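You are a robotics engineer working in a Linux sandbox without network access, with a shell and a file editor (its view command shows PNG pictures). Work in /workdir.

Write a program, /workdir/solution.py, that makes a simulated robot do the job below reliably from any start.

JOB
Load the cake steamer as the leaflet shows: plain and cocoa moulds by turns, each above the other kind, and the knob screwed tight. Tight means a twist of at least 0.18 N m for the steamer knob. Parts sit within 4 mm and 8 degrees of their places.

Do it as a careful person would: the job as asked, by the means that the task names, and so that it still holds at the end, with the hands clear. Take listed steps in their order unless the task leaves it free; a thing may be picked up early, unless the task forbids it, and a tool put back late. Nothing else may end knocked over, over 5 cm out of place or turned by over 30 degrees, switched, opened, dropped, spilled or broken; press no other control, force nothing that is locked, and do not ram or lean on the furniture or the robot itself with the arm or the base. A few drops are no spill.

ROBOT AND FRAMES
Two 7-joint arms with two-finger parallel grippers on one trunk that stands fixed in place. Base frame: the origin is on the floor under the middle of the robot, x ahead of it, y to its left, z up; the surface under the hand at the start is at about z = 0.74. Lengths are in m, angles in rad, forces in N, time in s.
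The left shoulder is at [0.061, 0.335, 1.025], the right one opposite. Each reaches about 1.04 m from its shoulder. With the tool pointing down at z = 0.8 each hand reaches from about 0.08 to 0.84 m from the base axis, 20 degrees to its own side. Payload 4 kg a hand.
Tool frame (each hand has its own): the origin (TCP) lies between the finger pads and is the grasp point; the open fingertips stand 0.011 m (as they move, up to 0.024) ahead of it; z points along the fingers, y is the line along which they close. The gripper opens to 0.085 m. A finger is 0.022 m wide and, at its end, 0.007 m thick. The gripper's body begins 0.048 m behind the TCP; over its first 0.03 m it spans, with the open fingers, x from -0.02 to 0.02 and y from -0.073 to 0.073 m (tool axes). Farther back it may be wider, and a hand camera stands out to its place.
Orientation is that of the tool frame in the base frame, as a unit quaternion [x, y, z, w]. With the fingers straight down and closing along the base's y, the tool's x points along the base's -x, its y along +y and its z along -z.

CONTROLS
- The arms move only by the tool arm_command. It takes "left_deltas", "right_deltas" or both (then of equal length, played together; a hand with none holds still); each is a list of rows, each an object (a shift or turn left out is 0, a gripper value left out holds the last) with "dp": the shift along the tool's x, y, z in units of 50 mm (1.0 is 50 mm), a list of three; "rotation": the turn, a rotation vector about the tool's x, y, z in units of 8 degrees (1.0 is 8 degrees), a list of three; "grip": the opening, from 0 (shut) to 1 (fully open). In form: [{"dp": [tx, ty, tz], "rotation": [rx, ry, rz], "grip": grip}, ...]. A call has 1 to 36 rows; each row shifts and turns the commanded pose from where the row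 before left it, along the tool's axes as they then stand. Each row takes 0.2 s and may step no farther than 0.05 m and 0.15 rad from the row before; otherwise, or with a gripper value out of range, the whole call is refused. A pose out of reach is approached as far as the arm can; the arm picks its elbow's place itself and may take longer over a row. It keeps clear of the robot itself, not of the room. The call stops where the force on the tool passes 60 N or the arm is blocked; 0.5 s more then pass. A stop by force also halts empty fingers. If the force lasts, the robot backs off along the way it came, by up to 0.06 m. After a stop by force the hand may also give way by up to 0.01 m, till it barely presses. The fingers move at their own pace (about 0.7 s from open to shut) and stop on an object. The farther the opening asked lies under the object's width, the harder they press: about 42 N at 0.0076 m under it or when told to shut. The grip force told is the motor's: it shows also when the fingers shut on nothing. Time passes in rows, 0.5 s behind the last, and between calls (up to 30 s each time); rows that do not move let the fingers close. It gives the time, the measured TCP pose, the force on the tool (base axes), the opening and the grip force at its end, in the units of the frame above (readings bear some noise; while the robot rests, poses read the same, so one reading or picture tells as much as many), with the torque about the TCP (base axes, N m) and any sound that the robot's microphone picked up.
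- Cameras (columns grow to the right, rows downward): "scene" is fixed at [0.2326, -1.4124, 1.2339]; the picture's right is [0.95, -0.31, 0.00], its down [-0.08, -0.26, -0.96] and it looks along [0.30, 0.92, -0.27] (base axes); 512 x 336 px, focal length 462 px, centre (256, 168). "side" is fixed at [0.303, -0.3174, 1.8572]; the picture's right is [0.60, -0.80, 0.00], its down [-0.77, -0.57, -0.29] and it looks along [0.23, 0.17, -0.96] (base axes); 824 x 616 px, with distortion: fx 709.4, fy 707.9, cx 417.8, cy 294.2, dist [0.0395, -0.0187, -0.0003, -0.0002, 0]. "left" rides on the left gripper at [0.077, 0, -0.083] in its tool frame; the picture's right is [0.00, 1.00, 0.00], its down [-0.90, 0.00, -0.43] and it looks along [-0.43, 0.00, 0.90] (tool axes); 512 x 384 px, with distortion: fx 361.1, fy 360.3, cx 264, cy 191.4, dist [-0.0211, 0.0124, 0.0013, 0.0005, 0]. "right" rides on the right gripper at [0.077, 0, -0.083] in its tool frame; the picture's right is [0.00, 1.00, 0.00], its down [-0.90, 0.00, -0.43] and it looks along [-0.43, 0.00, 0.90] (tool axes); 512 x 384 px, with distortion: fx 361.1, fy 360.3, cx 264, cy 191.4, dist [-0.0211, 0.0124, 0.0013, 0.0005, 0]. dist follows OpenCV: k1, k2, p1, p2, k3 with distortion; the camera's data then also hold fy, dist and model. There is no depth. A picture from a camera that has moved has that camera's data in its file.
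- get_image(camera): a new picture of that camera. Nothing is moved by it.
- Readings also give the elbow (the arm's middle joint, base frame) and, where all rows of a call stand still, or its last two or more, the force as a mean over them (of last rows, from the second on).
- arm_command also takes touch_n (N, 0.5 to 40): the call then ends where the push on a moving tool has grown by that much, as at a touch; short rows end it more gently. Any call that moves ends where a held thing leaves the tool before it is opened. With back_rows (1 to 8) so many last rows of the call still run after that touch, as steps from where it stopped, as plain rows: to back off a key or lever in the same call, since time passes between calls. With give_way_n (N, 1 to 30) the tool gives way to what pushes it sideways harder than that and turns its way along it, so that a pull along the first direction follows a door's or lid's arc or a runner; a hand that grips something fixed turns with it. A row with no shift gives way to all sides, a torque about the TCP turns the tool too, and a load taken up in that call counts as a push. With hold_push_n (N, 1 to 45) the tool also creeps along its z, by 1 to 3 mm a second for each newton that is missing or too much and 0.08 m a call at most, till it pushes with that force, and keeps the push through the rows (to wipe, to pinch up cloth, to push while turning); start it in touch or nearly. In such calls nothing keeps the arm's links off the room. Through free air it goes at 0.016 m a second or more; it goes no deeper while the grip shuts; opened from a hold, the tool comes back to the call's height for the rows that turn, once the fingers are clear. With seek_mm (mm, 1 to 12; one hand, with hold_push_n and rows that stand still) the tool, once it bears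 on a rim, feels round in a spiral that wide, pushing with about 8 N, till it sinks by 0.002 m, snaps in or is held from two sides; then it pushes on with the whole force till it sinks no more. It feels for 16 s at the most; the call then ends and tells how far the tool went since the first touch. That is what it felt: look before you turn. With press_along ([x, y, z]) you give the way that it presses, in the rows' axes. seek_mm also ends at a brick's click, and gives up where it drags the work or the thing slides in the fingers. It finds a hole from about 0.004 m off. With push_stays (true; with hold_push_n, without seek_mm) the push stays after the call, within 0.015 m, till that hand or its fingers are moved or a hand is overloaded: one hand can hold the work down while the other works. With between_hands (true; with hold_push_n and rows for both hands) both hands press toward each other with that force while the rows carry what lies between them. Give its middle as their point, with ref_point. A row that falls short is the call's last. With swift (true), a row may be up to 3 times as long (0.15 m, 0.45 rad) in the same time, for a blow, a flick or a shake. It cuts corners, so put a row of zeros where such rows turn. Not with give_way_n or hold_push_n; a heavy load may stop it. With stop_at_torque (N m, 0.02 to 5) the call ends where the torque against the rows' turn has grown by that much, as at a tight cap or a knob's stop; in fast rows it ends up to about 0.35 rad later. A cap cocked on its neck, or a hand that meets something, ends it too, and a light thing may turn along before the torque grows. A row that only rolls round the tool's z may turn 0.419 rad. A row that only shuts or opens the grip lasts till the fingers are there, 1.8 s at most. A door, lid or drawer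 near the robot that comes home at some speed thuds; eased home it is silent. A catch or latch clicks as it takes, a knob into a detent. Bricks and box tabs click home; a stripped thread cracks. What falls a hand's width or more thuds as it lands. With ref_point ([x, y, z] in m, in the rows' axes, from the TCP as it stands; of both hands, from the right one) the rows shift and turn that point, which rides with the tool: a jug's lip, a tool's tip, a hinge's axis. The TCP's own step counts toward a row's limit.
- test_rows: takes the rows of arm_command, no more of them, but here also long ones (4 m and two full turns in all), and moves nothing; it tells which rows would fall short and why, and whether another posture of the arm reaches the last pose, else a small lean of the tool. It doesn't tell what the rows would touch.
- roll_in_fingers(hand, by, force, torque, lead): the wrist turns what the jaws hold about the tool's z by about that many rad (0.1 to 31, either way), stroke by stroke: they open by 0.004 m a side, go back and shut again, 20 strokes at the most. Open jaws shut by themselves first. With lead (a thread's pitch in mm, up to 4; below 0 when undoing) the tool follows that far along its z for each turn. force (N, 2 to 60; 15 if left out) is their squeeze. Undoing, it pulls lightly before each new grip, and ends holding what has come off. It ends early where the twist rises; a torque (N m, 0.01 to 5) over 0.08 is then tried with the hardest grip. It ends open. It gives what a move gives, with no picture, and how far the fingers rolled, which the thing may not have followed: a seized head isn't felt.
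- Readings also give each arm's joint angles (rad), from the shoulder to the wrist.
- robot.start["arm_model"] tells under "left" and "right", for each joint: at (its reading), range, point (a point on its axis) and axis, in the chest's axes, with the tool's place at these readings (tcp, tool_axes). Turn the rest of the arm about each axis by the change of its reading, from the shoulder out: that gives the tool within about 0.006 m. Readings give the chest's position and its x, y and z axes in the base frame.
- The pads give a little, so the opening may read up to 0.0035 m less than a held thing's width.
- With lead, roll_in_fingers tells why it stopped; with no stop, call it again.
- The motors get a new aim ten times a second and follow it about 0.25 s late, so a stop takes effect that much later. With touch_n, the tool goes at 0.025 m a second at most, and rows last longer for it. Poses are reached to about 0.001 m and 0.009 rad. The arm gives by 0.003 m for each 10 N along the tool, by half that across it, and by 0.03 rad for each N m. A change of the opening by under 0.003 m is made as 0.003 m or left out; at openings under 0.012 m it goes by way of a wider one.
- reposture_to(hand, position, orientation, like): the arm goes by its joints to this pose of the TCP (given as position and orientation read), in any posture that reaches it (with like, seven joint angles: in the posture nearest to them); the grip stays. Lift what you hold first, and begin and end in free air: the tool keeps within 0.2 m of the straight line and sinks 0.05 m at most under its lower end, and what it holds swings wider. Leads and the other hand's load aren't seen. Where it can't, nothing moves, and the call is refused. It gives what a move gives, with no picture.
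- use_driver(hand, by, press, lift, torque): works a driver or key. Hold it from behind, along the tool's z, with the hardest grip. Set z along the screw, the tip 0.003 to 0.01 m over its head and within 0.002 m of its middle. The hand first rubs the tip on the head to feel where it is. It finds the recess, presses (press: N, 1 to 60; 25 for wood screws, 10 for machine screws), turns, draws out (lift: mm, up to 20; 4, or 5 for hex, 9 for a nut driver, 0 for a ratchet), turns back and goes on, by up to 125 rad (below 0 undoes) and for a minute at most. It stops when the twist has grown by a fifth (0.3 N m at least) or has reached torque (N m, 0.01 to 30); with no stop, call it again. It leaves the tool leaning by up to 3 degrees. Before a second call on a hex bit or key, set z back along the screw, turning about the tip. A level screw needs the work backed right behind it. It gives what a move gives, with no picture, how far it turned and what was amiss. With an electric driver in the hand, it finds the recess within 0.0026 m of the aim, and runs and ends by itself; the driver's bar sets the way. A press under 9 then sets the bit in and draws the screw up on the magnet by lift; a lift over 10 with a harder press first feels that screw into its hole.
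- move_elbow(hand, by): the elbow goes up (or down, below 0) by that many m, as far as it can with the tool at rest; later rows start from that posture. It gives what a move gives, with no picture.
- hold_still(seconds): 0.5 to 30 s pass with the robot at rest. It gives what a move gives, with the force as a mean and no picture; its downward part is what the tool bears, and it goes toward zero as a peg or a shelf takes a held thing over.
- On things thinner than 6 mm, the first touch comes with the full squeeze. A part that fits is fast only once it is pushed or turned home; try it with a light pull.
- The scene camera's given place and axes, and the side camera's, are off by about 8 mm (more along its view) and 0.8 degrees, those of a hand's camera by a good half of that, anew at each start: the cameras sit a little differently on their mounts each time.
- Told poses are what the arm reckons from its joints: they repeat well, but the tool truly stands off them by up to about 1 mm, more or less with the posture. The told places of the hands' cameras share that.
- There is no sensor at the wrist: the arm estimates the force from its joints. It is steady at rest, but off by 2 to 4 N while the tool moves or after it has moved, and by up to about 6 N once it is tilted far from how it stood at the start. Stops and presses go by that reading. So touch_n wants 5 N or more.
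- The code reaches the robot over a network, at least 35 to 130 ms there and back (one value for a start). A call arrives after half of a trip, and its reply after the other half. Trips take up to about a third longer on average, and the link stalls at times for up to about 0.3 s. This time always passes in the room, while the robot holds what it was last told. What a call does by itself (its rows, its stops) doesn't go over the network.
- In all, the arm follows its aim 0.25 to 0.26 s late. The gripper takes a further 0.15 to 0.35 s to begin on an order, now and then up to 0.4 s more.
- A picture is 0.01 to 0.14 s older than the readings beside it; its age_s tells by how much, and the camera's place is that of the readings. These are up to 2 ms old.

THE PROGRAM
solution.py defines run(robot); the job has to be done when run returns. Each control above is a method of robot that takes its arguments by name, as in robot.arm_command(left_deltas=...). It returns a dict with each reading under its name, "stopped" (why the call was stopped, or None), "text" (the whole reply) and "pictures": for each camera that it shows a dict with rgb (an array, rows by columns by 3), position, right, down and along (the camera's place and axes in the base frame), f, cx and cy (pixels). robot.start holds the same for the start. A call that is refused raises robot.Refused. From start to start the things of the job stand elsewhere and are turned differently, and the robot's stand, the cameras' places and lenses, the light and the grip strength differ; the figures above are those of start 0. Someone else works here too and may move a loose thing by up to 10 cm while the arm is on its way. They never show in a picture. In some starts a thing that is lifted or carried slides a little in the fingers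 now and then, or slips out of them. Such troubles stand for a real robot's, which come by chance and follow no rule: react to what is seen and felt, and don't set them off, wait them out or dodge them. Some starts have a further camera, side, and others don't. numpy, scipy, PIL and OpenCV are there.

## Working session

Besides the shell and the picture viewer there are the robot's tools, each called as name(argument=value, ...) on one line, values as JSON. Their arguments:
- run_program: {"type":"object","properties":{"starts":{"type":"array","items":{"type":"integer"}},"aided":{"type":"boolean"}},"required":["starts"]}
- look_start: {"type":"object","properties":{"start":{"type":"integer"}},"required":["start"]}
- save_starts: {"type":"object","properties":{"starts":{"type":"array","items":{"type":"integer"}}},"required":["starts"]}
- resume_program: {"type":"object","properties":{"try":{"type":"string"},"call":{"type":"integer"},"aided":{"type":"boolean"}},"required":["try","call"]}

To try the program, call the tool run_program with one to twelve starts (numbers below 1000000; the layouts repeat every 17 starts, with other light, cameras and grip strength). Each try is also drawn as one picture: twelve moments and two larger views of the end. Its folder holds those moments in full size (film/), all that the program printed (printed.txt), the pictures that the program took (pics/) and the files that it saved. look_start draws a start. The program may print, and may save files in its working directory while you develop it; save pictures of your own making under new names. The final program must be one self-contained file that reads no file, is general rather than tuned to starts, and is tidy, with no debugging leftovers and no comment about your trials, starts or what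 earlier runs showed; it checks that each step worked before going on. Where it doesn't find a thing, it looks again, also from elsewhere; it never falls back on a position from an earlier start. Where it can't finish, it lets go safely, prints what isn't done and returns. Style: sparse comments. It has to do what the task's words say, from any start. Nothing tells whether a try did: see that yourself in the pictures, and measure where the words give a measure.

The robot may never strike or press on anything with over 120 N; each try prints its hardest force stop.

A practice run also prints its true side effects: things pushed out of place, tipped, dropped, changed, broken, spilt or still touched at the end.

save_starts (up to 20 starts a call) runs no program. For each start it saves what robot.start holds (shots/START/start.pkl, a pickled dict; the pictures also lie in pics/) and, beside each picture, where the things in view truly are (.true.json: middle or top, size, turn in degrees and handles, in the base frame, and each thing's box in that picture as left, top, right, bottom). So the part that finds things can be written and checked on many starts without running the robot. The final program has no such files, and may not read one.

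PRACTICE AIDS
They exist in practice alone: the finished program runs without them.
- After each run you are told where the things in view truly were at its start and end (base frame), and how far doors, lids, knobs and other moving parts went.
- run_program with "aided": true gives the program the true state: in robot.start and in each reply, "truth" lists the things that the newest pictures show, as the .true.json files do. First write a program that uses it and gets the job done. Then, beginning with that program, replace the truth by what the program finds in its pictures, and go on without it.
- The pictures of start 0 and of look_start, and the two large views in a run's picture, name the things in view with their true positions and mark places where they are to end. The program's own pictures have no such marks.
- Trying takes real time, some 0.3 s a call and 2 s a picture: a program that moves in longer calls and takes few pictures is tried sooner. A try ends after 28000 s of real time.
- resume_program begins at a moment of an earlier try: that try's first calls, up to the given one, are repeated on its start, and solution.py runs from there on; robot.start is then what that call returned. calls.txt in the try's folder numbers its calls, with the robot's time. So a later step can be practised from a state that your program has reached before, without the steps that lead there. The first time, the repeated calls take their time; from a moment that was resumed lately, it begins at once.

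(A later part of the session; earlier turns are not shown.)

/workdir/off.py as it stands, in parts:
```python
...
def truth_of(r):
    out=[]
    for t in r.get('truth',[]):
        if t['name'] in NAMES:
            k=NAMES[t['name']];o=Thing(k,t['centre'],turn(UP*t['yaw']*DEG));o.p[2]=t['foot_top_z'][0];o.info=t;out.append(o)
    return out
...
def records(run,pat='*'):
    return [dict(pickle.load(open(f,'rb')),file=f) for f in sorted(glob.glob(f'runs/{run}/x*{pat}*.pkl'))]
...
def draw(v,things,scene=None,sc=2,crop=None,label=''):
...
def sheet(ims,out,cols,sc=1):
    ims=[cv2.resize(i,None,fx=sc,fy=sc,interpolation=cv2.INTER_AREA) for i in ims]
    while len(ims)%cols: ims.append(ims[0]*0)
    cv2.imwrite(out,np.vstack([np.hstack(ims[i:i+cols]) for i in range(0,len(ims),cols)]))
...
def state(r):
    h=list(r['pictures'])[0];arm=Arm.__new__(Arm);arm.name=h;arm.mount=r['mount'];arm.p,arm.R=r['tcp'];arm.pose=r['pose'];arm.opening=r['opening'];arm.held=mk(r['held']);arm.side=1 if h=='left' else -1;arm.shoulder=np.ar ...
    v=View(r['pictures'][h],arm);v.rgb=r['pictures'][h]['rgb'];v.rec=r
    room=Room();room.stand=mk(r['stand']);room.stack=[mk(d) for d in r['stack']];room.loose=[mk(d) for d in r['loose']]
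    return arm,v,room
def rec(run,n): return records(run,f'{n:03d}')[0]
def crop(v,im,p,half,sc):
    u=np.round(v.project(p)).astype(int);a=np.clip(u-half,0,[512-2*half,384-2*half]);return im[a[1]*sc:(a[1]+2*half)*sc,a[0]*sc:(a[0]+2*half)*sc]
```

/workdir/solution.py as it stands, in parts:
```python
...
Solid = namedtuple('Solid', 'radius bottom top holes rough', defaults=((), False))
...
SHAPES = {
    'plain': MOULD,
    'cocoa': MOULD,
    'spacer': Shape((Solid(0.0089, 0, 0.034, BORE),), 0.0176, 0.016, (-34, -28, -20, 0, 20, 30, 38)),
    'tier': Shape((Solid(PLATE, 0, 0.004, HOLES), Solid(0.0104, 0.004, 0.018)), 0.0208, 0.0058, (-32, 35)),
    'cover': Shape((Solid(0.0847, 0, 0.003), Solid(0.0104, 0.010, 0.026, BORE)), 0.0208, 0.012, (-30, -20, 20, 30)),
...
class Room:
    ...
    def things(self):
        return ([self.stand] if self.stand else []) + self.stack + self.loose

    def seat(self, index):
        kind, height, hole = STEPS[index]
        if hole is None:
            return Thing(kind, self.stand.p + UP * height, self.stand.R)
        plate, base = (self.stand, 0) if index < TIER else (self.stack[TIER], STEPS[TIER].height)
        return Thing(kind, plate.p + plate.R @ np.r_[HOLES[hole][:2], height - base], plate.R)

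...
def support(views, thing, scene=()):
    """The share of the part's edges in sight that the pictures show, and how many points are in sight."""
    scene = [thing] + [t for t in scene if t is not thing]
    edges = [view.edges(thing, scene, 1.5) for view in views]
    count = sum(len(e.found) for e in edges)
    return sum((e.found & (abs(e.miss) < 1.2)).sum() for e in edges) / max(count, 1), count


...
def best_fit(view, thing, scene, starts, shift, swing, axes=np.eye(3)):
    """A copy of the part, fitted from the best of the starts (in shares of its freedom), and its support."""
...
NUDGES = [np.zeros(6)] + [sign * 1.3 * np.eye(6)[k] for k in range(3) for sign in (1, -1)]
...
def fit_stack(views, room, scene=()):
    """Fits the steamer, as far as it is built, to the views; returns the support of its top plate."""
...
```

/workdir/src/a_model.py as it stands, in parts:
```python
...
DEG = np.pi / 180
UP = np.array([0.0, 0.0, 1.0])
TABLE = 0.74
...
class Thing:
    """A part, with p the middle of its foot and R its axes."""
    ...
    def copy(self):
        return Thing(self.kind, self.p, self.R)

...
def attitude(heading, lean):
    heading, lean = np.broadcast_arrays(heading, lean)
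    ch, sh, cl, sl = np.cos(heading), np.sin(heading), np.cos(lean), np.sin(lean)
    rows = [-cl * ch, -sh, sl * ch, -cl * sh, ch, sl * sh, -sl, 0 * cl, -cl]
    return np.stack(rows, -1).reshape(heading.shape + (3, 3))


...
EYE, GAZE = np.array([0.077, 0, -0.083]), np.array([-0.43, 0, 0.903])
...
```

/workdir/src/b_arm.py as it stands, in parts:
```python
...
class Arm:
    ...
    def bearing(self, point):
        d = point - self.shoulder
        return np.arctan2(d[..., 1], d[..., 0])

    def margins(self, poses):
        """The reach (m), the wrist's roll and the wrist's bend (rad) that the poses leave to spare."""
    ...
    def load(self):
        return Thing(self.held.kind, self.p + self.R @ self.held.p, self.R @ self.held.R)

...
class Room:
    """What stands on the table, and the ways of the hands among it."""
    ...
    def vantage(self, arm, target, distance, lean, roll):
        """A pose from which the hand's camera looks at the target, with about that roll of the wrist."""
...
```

```bash
cd /workdir && cat > moves.py <<'E'
import pickle,numpy as np,glob,sys
for run in sys.argv[1:]:
    try: L=pickle.load(open(f'runs/{run}/log.pkl','rb'))
    except Exception as e: print(run,e);continue
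    print(run,len(L))
    known=[]
    for i,(k,kw,r) in enumerate(L[:330]):
        tr=r.get('truth',[])
        for t in tr:
            if 'foot_top_z' not in t or t['foot_top_z'][0]>.748 or 'leaflet' in t['name']: continue
            c=np.array(t['centre'])
            if not any(n==t['name'] and np.linalg.norm(c-q)<.006 for n,q in known):
                known.append((t['name'],c))
                pr=[x for x in L[:i+1] if 'left_position' in x[2]][-2:]
                if (i>57 or 'stand' in t['name']): print('  ',i+1,t['name'],c,t['yaw'],[(x[2]['t'],np.round(x[2]['left_position'],2).tolist(),np.round(x[2]['right_position'],2).tolist()) for x in pr][-1:])
E
python3 moves.py 021_start3 021_start4 021_start2 021_start0 020_start0 020_start2 020_start3 020_start4; python3 -c "
import json,glob
for f in glob.glob('/workdir/shots/3/pics/*.true.json')[:1]:
    for t in json.load(open(f)) if isinstance(json.load(open(f)),list) else json.load(open(f))['things']: print(t['name'],t.get('centre'))
"
```

```text
021_start3 158
   1 steamer stand [ 0.651 -0.077  0.834] 81.0 [(4.3, [0.4, 0.44, 1.04], [0.42, -0.18, 1.08])]
   5 steamer stand [ 0.56  -0.083  0.834] 80.0 [(17.5, [0.57, -0.07, 0.94], [0.4, -0.44, 1.04])]
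021_start4 705
   1 steamer stand [ 0.669 -0.061  0.834] 88.0 [(3.7, [0.4, 0.44, 1.04], [0.43, -0.17, 1.07])]
   227 cocoa batter mould [0.707 0.143 0.76 ] -90.0 [(392.2, [0.7, 0.12, 0.83], [0.4, -0.44, 1.04])]
   228 cocoa batter mould [0.718 0.177 0.76 ] -90.0 [(394.4, [0.7, 0.12, 0.79], [0.4, -0.44, 1.04])]
021_start2 189
   1 steamer stand [ 0.622 -0.062  0.834] 81.0 [(3.8, [0.4, 0.44, 1.04], [0.43, -0.17, 1.1])]
   188 cocoa batter mould [0.558 0.139 0.76 ] -93.0 [(326.2, [0.4, 0.44, 1.04], [0.5, 0.15, 0.84])]
021_start0 686
   1 steamer stand [ 0.646 -0.144  0.834] 4.0 [(3.1, [0.4, 0.44, 1.04], [0.5, -0.21, 1.02])]
020_start0 57
   1 steamer stand [ 0.646 -0.144  0.834] 4.0 [(3.1, [0.4, 0.44, 1.04], [0.5, -0.21, 1.02])]
020_start2 57
   1 steamer stand [ 0.622 -0.062  0.834] 81.0 [(3.8, [0.4, 0.44, 1.04], [0.43, -0.17, 1.1])]
020_start3 57
   1 steamer stand [ 0.651 -0.077  0.834] 81.0 [(4.3, [0.4, 0.44, 1.04], [0.42, -0.18, 1.08])]
020_start4 57
   1 steamer stand [ 0.669 -0.061  0.834] 88.0 [(3.7, [0.4, 0.44, 1.04], [0.43, -0.17, 1.07])]
steamer stand [0.651, -0.077, 0.834]
steamer tier [0.667, 0.255, 0.753]
drip cover [0.667, -0.385, 0.757]
spacer tube [0.665, 0.104, 0.761]
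spacer tube [0.67, -0.245, 0.761]
grip sleeve [0.727, 0.1, 0.754]
plain batter mould [0.515, 0.215, 0.76]
cocoa batter mould [0.5, 0.095, 0.76]
cocoa batter mould [0.597, 0.092, 0.76]
plain batter mould [0.515, 0.305, 0.76]
cocoa batter mould [0.6, -0.248, 0.76]
plain batter mould [0.515, -0.435, 0.76]
plain batter mould [0.528, -0.347, 0.76]
cocoa batter mould [0.407, -0.23, 0.756]
steamer knob [0.739, -0.231, 0.753]
brown baking tray [0.615, -0.34, 0.746]
```

```bash
cd /workdir && cat > t21.py <<'E'
from off import *
ims=[]
for run in('021_start0','021_start4'):
  for n in (73,74):
    r=rec(run,n);arm,v,room=state(r)
    k=[t for t in truth_of(r) if t.kind=='knob'][0]
    print(run,n,r['tag'],k.p,k.info)
    raw=cv2.resize(v.rgb[...,::-1],None,fx=4,fy=4,interpolation=cv2.INTER_CUBIC)
    ims.append(crop(v,raw,k.p+UP*.009,75,4));ims.append(crop(v,draw(v,[k],sc=4),k.p+UP*.009,75,4))
sheet(ims,'v.png',4,.7)
E
python3 t21.py; python3 - <<'E'
import pickle,collections
for run in ('021_start0','021_start4','021_start2','021_start3'):
    L=pickle.load(open(f'/workdir/runs/{run}/log.pkl','rb'))
    o=[]
    for k,kw,r in L[:330]:
        for h in('left','right'):
            if h+'_deltas' in kw and 'grip' in kw[h+'_deltas'][0] and r[h+'_gripper_force']>1: o.append((r[h+'_grip_width'],r[h+'_gripper_force']))
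    print(run,o)
E
```

```text
021_start0 73 pick [ 0.777 -0.345  0.744] {'name': 'steamer knob', 'centre': [0.777, -0.345, 0.753], 'size': [0.032, 0.032, 0.018], 'yaw': -90.0, 'tilt': 0, 'foot_top_z': [0.744, 0.762]}
021_start0 74 place [ 0.644 -0.145  0.939] {'name': 'steamer knob', 'centre': [0.644, -0.145, 0.948], 'size': [0.032, 0.032, 0.018], 'yaw': -90.0, 'tilt': 0, 'foot_top_z': [0.939, 0.957]}
021_start4 73 pick [ 0.837 -0.223  0.744] {'name': 'steamer knob', 'centre': [0.837, -0.223, 0.753], 'size': [0.032, 0.032, 0.018], 'yaw': 156.0, 'tilt': 0, 'foot_top_z': [0.744, 0.762]}
021_start4 74 place [ 0.67  -0.062  0.941] {'name': 'steamer knob', 'centre': [0.67, -0.062, 0.95], 'size': [0.032, 0.032, 0.018], 'yaw': 156.0, 'tilt': 0, 'foot_top_z': [0.941, 0.96]}
021_start0 [(0.0528, 19.9), (0.0539, 20.1), (0.0539, 20.3), (0.0539, 20.3), (0.0175, 28.3), (0.0206, 41.2), (0.0539, 19.8), (0.0532, 17.8), (0.0539, 19.9), (0.0539, 20.0), (0.0175, 27.9), (0.0203, 41.5), (0.0203, 15.9), (0.0311, 33.0), (0.0311, 40.7), (0.0311, 41.9)]
021_start4 [(0.0536, 25.6), (0.054, 26.2), (0.054, 26.4), (0.0536, 21.2), (0.0176, 34.4), (0.0209, 44.2), (0.0533, 21.4), (0.0533, 21.5), (0.0536, 21.0), (0.0176, 28.1), (0.0191, 44.7), (0.0194, 19.1), (0.0317, 43.8), (0.0317, 43.7)]
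021_start2 [(0.0531, 18.1), (0.0528, 18.5), (0.0531, 18.5), (0.0536, 18.5), (0.0177, 29.6), (0.0209, 29.8), (0.0539, 18.0)]
021_start3 [(0.0532, 20.8), (0.0532, 20.2), (0.0532, 21.4), (0.0536, 21.0), (0.0176, 18.3), (0.0209, 21.7)]
```

View /workdir/v.png

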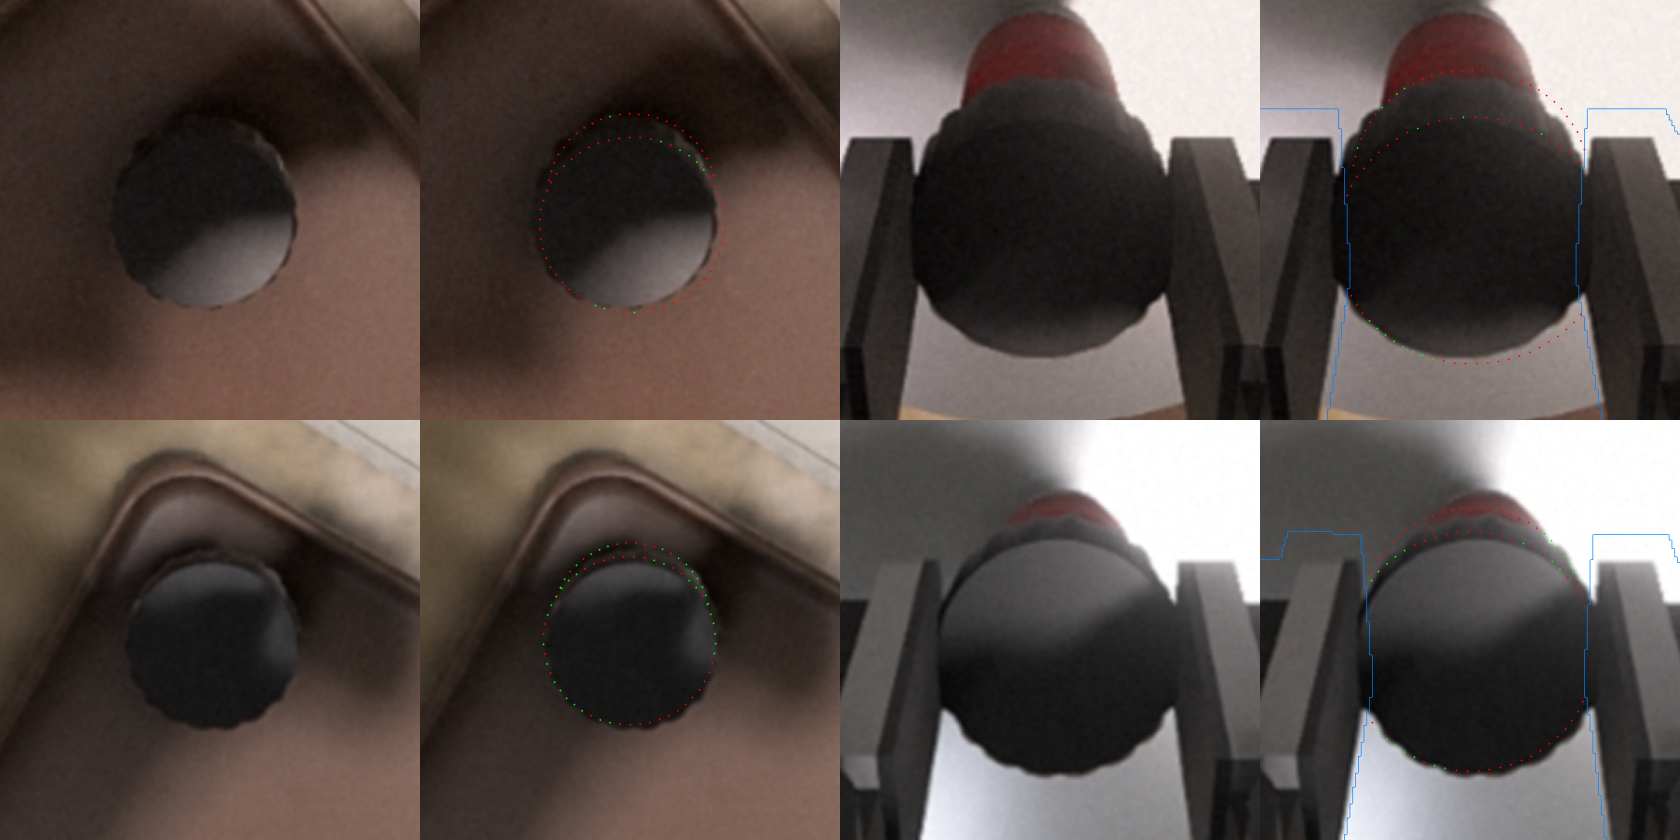

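```bash
cd /workdir && cat > t22.py <<'E'
from off import *
import solution as S
R=[(run,n,rec(run,n)) for run in('021_start0','021_start4') for n in (73,74)]
for sol in [(Solid(.0155,0,.018),),(Solid(.0155,.0015,.018),),(Solid(.0155,.002,.017),),(Solid(.0155,.001,.0165),Solid(.0152,.018,.018)),(Solid(.0153,.001,.018),),(Solid(.0152,.0005,.018),),(Solid(.0157,.002,.016),),(Solid(.0157,.003,.017),),(Solid(.015,.0,.018),)]:
    SHAPES['knob']=SHAPES['knob']._replace(solids=sol)
    o=[]
    for run,n,r in R:
        arm,v,room=state(r)
        k=[t for t in truth_of(r) if t.kind=='knob'][0]
        g,s=best_fit(v,k,[],NUDGES,(0.001,0.001,0.001),0)
        o.append(f'{s:.2f} {np.round((g.p-k.p)*1e3,1)}')
    print([tuple(s[:3]) for s in sol],*o)
E
python3 t22.py
```

```text
[(0.0155, 0, 0.018)] 0.55 [-0.8  0.8 -0.2] 0.45 [-0.6  1.1 -0.5] 0.78 [-0.6 -0.8  0.1] 0.77 [-0.4 -1.3 -0.3]
[(0.0155, 0.0015, 0.018)] 0.61 [-0.7  0.9 -0.1] 0.46 [-0.7  0.8 -0.8] 0.78 [-0.7 -0.8  0.1] 0.78 [-0.4 -1.3 -0.2]
[(0.0155, 0.002, 0.017)] 0.61 [-0.7  1.1 -0. ] 0.58 [-0.9  0.6 -0.3] 0.75 [-0.9 -0.8  0.2] 0.81 [-0.5 -1.3  0.1]
[(0.0155, 0.001, 0.0165), (0.0152, 0.018, 0.018)] 0.62 [-0.8  1.2 -0.2] 0.49 [-0.9  0.7 -0. ] 0.78 [-0.8 -0.9  0.4] 0.84 [-0.4 -1.2  0.4]
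[(0.0153, 0.001, 0.018)] 0.59 [-0.7  0.9  0. ] 0.64 [-0.9  0.6 -0.8] 0.75 [-0.7 -0.8  0.3] 0.78 [-0.2 -1.2  0.2]
[(0.0152, 0.0005, 0.018)] 0.67 [-0.8  1.2 -0.1] 0.67 [-1.   0.7 -0.7] 0.72 [-0.6 -0.9  0.3] 0.76 [-0.1 -1.1  0.5]
[(0.0157, 0.002, 0.016)] 0.60 [-0.9  0.9 -0. ] 0.58 [-1.   0.5 -0. ] 0.74 [-1.  -0.8  0.2] 0.80 [-0.8 -1.6  0.1]
[(0.0157, 0.003, 0.017)] 0.57 [-0.8  1.  -0.2] 0.61 [-0.9  0.7 -0.5] 0.69 [-0.6 -0.8  0.2] 0.82 [-0.5 -1.2  0. ]
[(0.015, 0.0, 0.018)] 0.52 [-0.6  1.2 -0.2] 0.66 [-0.8  0.8 -0.2] 0.61 [-0.4 -0.9  0.4] 0.56 [-0.  -0.8  0.7]
```

```bash
cd /workdir && python3 - <<'E'
import pickle,collections
for run in ('021_start0','021_start4','021_start2','021_start3'):
    L=pickle.load(open(f'/workdir/runs/{run}/log.pkl','rb'))
    o=[]
    for i,(k,kw,r) in enumerate(L[:330]):
        for h in('left','right'):
            if h+'_deltas' in kw and 'grip' in kw[h+'_deltas'][0] and r[h+'_gripper_force']>1 and r[h+'_grip_width']<.04: o.append((h[0],r[h+'_grip_width'],[x[2].get(h+'_gripper_force') for x in L[i:i+6] if h+'_gripper_force' in x[2]]))
    print(run,o)
E
```

```text
021_start0 [('r', 0.0175, [28.3, 28.3, 28.1, 28.2, 28.8]), ('r', 0.0206, [41.2, 40.9, 41.3, 41.6, 40.8]), ('r', 0.0175, [27.9, 28.0, 27.2, 27.2, 27.7]), ('r', 0.0203, [41.5, 41.0, 42.0, 41.3, 41.2]), ('l', 0.0203, [15.9, 15.9, 16.3, 15.8, 31.0]), ('r', 0.0311, [33.0, 32.2, 32.7, 32.5, 32.4]), ('r', 0.0311, [40.7, 41.1, 41.3, 41.6, 41.4, 41.2]), ('r', 0.0311, [41.9, 42.0, 42.2, 41.5, 41.4, 41.5])]
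021_start4 [('r', 0.0176, [34.4, 34.6, 34.6, 34.6, 34.6]), ('l', 0.0209, [44.2, 44.5, 44.0, 44.4, 44.3]), ('l', 0.0176, [28.1, 28.1, 28.2, 27.7, 27.9]), ('r', 0.0191, [44.7, 44.6, 45.2, 44.9, 44.5]), ('l', 0.0194, [19.1, 19.3, 19.0, 19.4, 31.6]), ('r', 0.0317, [43.8, 43.7, 43.7, 44.0, 43.9]), ('r', 0.0317, [43.7, 44.3, 43.7, 43.9, 43.4, 43.2])]
021_start2 [('r', 0.0177, [29.6, 29.7, 29.6, 29.0, 29.5]), ('l', 0.0209, [29.8, 29.7, 30.0, 30.0, 29.6])]
021_start3 [('r', 0.0176, [18.3, 17.8, 18.1, 17.9, 18.0]), ('l', 0.0209, [21.7, 21.1])]
```

```bash
cd /workdir && cat > t23.py <<'E'
from off import *
import collections
out=collections.defaultdict(list)
for run in('021_start0','021_start2','021_start3','021_start4'):
  for r in records(run):
    if r['held'] or not r['stand'] or not r['loose'] or r['tag']=='pick': continue
    for absent in (0,1):
        arm,v,room=state(r)
        if absent: room.stack.append(room.seat(len(room.stack)))
        if not room.stack: continue
        fit_stack([v],room)
        s,c=support([v],room.stack[-1],room.things())
        out[(len(room.stack)-1,room.stack[-1].kind,absent)].append(f'{s:.2f}/{c}')
for k in sorted(out): print(k,*out[k])
E
python3 t23.py; sed -n '/^def run/,$p' runs/015_start0/solution.py | head -30
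```

```text
(0, 'plain', 0) 0.93/67 0.99/68 0.91/68 0.91/68
(1, 'cocoa', 0) 0.96/53 0.89/55 0.93/55 0.91/54
(1, 'cocoa', 1) 0.15/67 0.20/69 0.16/69 0.14/69
(2, 'plain', 0) 0.96/68 0.94/71 0.93/71 0.84/69
(2, 'plain', 1) 0.12/68 0.09/69 0.09/69 0.12/68
(3, 'cocoa', 0) 0.93/55 1.00/55 0.79/68 0.84/68 0.95/55 0.96/55 0.89/54 0.96/54
(3, 'cocoa', 1) 0.09/69 0.11/70 0.17/72 0.12/69
(4, 'spacer', 0) 0.88/17 0.81/16 0.91/32 0.94/17 0.81/26 0.89/19 0.88/17 0.90/41
(4, 'spacer', 1) 0.25/16 0.25/16 0.14/29 0.10/30 0.24/17 0.15/20 0.05/19 0.17/18
(5, 'tier', 0) 0.91/622 0.91/603 0.86/621
(5, 'tier', 1) 0.29/643 0.30/642 0.30/629 0.26/619 0.22/645 0.28/623 0.28/616 0.25/558
(6, 'plain', 0) 0.98/83 0.94/82 0.95/62
(6, 'plain', 1) 0.29/80 0.19/79 0.28/80
(7, 'cocoa', 0) 1.00/63 0.97/61
(7, 'cocoa', 1) 0.12/80 0.27/79 0.19/81
(8, 'plain', 0) 0.90/82 0.87/79
(8, 'plain', 1) 0.09/77 0.31/77
(9, 'cocoa', 0) 0.90/80 0.80/64 0.20/80 0.19/58
(9, 'cocoa', 1) 0.20/81 0.12/77
(10, 'spacer', 0) 0.84/31 0.82/50 0.76/29 0.75/48
(10, 'spacer', 1) 0.31/32 0.23/35 0.10/29 0.04/45
(11, 'cover', 0) 0.99/273 0.99/198 0.96/254 0.92/247
(11, 'cover', 1) 0.07/288 0.09/250 0.24/277 0.12/239
(12, 'sleeve', 0) 0.99/76 0.90/96 0.96/76 0.92/93
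(12, 'sleeve', 1) 0.48/84 0.42/89 0.57/80 0.32/95
(13, 'knob', 1) 0.00/57 0.04/93 0.00/59 0.15/85
def run(robot):
    s=Dev(robot);a=s.arms[1];a.grip(0)
    def t(d,n,**k): a.read(robot.arm_command(right_deltas=[{'rotation':[0,0,-d/8/n]}]*n,**k))
    t(40,6);line(s,a,'back',10);t(-10,5);line(s,a,'fwd',10)
    for th,push in((.15,0),(.2,0),(.25,0),(.3,8),(.35,8),(.4,8),(.4,8)):
        t(-54,36,stop_at_torque=th,**({'hold_push_n':push} if push else {}));line(s,a,f'{th} {push}',8)
        t(45,6);t(-10,5);line(s,a,'  reset')
```

```bash
cd /workdir && cat > t24.py <<'E'
from off import *
def mkarm(h):
    a=Arm.__new__(Arm);a.name=h;a.side=1 if h=='left' else -1;a.shoulder=np.array([.061,.335*a.side,1.025]);a.home=np.array([0.40, 0.44 * a.side, 1.04, 100 * DEG * a.side, 0]);a.held=None;a.opening=.085;a.pose=a.home.copy();return a
a=mkarm('left')
for hd in (270,285,300):
 for lean in (30,40):
  print('heading',hd,'lean',lean)
  for x in (.44,.54,.69,.79):
    o=[]
    for y in (-.25,-.14,.03,.14,.25):
        t=np.array([x,y,TABLE+.07]);tcp=t-attitude(hd*DEG,lean*DEG)@(EYE+.42*GAZE);p=np.r_[tcp,hd*DEG,lean*DEG]
        m=a.margins(p);o.append('%5.2f %4.0f %5.2f'%(m[0],m[1]/DEG,m[2]))
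    print(x,' | '.join(o),np.round(tcp,2))
print('calibration views')
room=Room()
for ways in (((0.29, 10, 25), (0.29, 10, 90), (0.33, -25, 110), (0.33, -25, 180), (0.33, -25, 250)),((0.31, 10, 25), (0.31, 10, 90), (0.33, -25, 110), (0.33, -25, 180), (0.33, -25, 250))):
  for x in (.44,.54,.62,.69,.75,.79):
    o=[]
    for y in (-.25,-.14,.03,.14,.25):
        room.stand=Thing('stand',[x,y,TABLE]);room.back=x+.1
        ps=[room.vantage(a,np.array([x,y,TABLE+.032]),d,l*DEG,r*DEG) for d,l,r in ways]
        o.append(' '.join('---' if p is None else '%3.0f'%((p[3]-a.bearing(room.stand.p))/DEG) for p in ps))
    print(x,' | '.join(o))
  print([p is not None and round(p[2],3) for p in ps])
E
python3 t24.py
```

```text
heading 270 lean 30
0.44  0.23   53  0.47 |  0.20   68  0.51 |  0.20   93  0.68 |  0.23  108  0.55 |  0.18  119  0.40 [0.44 0.49 1.01]
0.54  0.16   58  0.58 |  0.18   70  0.61 |  0.18   90  0.62 |  0.16  102  0.48 |  0.11  113  0.31 [0.54 0.49 1.01]
0.69  0.03   63  0.48 |  0.05   73  0.49 |  0.05   88  0.35 |  0.03   97  0.18 | -0.01  106 -0.15 [0.69 0.49 1.01]
0.79 -0.06   65  0.22 | -0.04   74  0.14 | -0.04   87  0.03 | -0.06   95 -0.04 | -0.10  103 -0.09 [0.79 0.49 1.01]
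heading 270 lean 40
0.44  0.17   63  0.19 |  0.15   79  0.31 |  0.18  103  0.57 |  0.23  116  0.52 |  0.16  125  0.33 [0.44 0.52 0.97]
0.54  0.21   66  0.32 |  0.22   79  0.40 |  0.20   99  0.59 |  0.15  110  0.44 |  0.09  119  0.23 [0.54 0.52 0.97]
0.69  0.07   70  0.52 |  0.08   79  0.55 |  0.06   95  0.37 |  0.02  104  0.16 | -0.03  111 -0.15 [0.69 0.52 0.97]
0.79 -0.03   71  0.29 | -0.02   80  0.20 | -0.04   93  0.05 | -0.07  101 -0.03 | -0.11  108 -0.10 [0.79 0.52 0.97]
heading 285 lean 30
0.44  0.16   28  0.31 |  0.12   46  0.36 |  0.12   80  0.55 |  0.15   99  0.68 |  0.21  112  0.54 [0.38 0.48 1.01]
0.54  0.23   36  0.40 |  0.20   51  0.43 |  0.19   76  0.56 |  0.22   91  0.68 |  0.19  103  0.53 [0.48 0.48 1.01]
0.69  0.11   44  0.60 |  0.14   55  0.59 |  0.14   73  0.66 |  0.12   84  0.56 |  0.08   94  0.38 [0.63 0.48 1.01]
0.79  0.03   47  0.60 |  0.05   56  0.62 |  0.05   72  0.50 |  0.03   81  0.34 | -0.01   90 -0.02 [0.73 0.48 1.01]
heading 285 lean 40
0.44  0.07   38 -0.08 |  0.05   60  0.07 |  0.08   95  0.42 |  0.14  110  0.61 |  0.21  120  0.51 [0.37 0.51 0.97]
0.54  0.15   45  0.04 |  0.13   61  0.14 |  0.16   87  0.40 |  0.21  101  0.56 |  0.19  111  0.49 [0.47 0.51 0.97]
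0.69  0.18   50  0.25 |  0.19   62  0.31 |  0.17   81  0.46 |  0.14   92  0.57 |  0.08  101  0.37 [0.62 0.51 0.97]
0.79  0.09   53  0.43 |  0.10   63  0.45 |  0.08   79  0.54 |  0.05   88  0.42 |  0.00   96  0.07 [0.72 0.51 0.97]
heading 300 lean 30
0.44  0.13   -3  0.23 |  0.07   14  0.25 |  0.04   61  0.46 |  0.08   88  0.62 |  0.14  104  0.65 [0.32 0.46 1.01]
0.54  0.18    9  0.28 |  0.14   24  0.28 |  0.11   57  0.41 |  0.14   77  0.54 |  0.19   92  0.67 [0.42 0.46 1.01]
0.69  0.17   20  0.44 |  0.21   33  0.41 |  0.23   55  0.48 |  0.21   69  0.57 |  0.17   81  0.67 [0.57 0.46 1.01]
0.79  0.09   25  0.61 |  0.13   36  0.56 |  0.14   54  0.59 |  0.12   65  0.65 |  0.09   76  0.57 [0.67 0.46 1.01]
heading 300 lean 40
0.44  0.02   -1 -0.26 | -0.03   24 -0.17 | -0.02   85  0.30 |  0.04  106  0.52 |  0.13  116  0.65 [0.31 0.48 0.97]
0.54  0.08   14 -0.18 |  0.04   34 -0.12 |  0.05   72  0.18 |  0.10   91  0.39 |  0.17  103  0.56 [0.41 0.48 0.97]
0.69  0.20   26  0.00 |  0.17   40  0.03 |  0.18   64  0.21 |  0.21   78  0.36 |  0.19   89  0.51 [0.56 0.48 0.97]
0.79  0.18   30  0.16 |  0.20   42  0.17 |  0.20   62  0.30 |  0.17   73  0.41 |  0.12   83  0.53 [0.66 0.48 0.97]
calibration views
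0.44  20  60 110 180 230 |  30  90 110 180 250 |  30  90 110 180 250 |  30  90 110 180 250 |  30  90 110 180 250
0.54  20  40 130 180 220 |  30  80 110 180 250 |  30  90 110 180 250 |  30  90 110 180 250 |  30  90 110 180 250
0.62  20  20 160 180 200 |  30  50 130 180 230 |  30  90 110 180 250 |  30  90 110 180 250 |  30  90 110 180 250
0.69 --- --- --- --- --- |  20  30 150 180 210 |  30  70 110 180 250 |  30  90 110 180 250 |  30  90 110 180 250
0.75 --- --- --- --- --- | --- --- 170 180 190 |  30  40 130 180 230 |  30  60 120 180 240 |  30  70 110 180 250
0.79 --- --- --- --- --- | --- --- --- --- --- |  20  30 150 180 210 |  30  40 130 180 230 |  30  50 130 180 230
[np.float64(0.94), np.float64(0.94), np.float64(0.994), np.float64(0.994), np.float64(0.994)]
0.44  20  50 110 180 230 |  30  90 110 180 250 |  30  90 110 180 250 |  30  90 110 180 250 |  30  90 110 180 250
0.54  20  40 130 180 220 |  30  70 110 180 250 |  30  90 110 180 250 |  30  90 110 180 250 |  30  90 110 180 250
0.62  20  20 160 180 200 |  30  50 130 180 230 |  30  90 110 180 250 |  30  90 110 180 250 |  30  90 110 180 250
0.69 --- --- --- --- --- |  20  30 150 180 210 |  30  70 110 180 250 |  30  80 110 180 250 |  30  90 110 180 250
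0.75 --- --- --- --- --- | --- --- 170 180 190 |  30  40 130 180 230 |  30  60 120 180 240 |  30  70 110 180 250
0.79 --- --- --- --- --- | --- --- --- --- --- |  20  30 150 180 210 |  30  40 130 180 230 |  30  50 130 180 230
[np.float64(0.956), np.float64(0.956), np.float64(0.994), np.float64(0.994), np.float64(0.994)]
```

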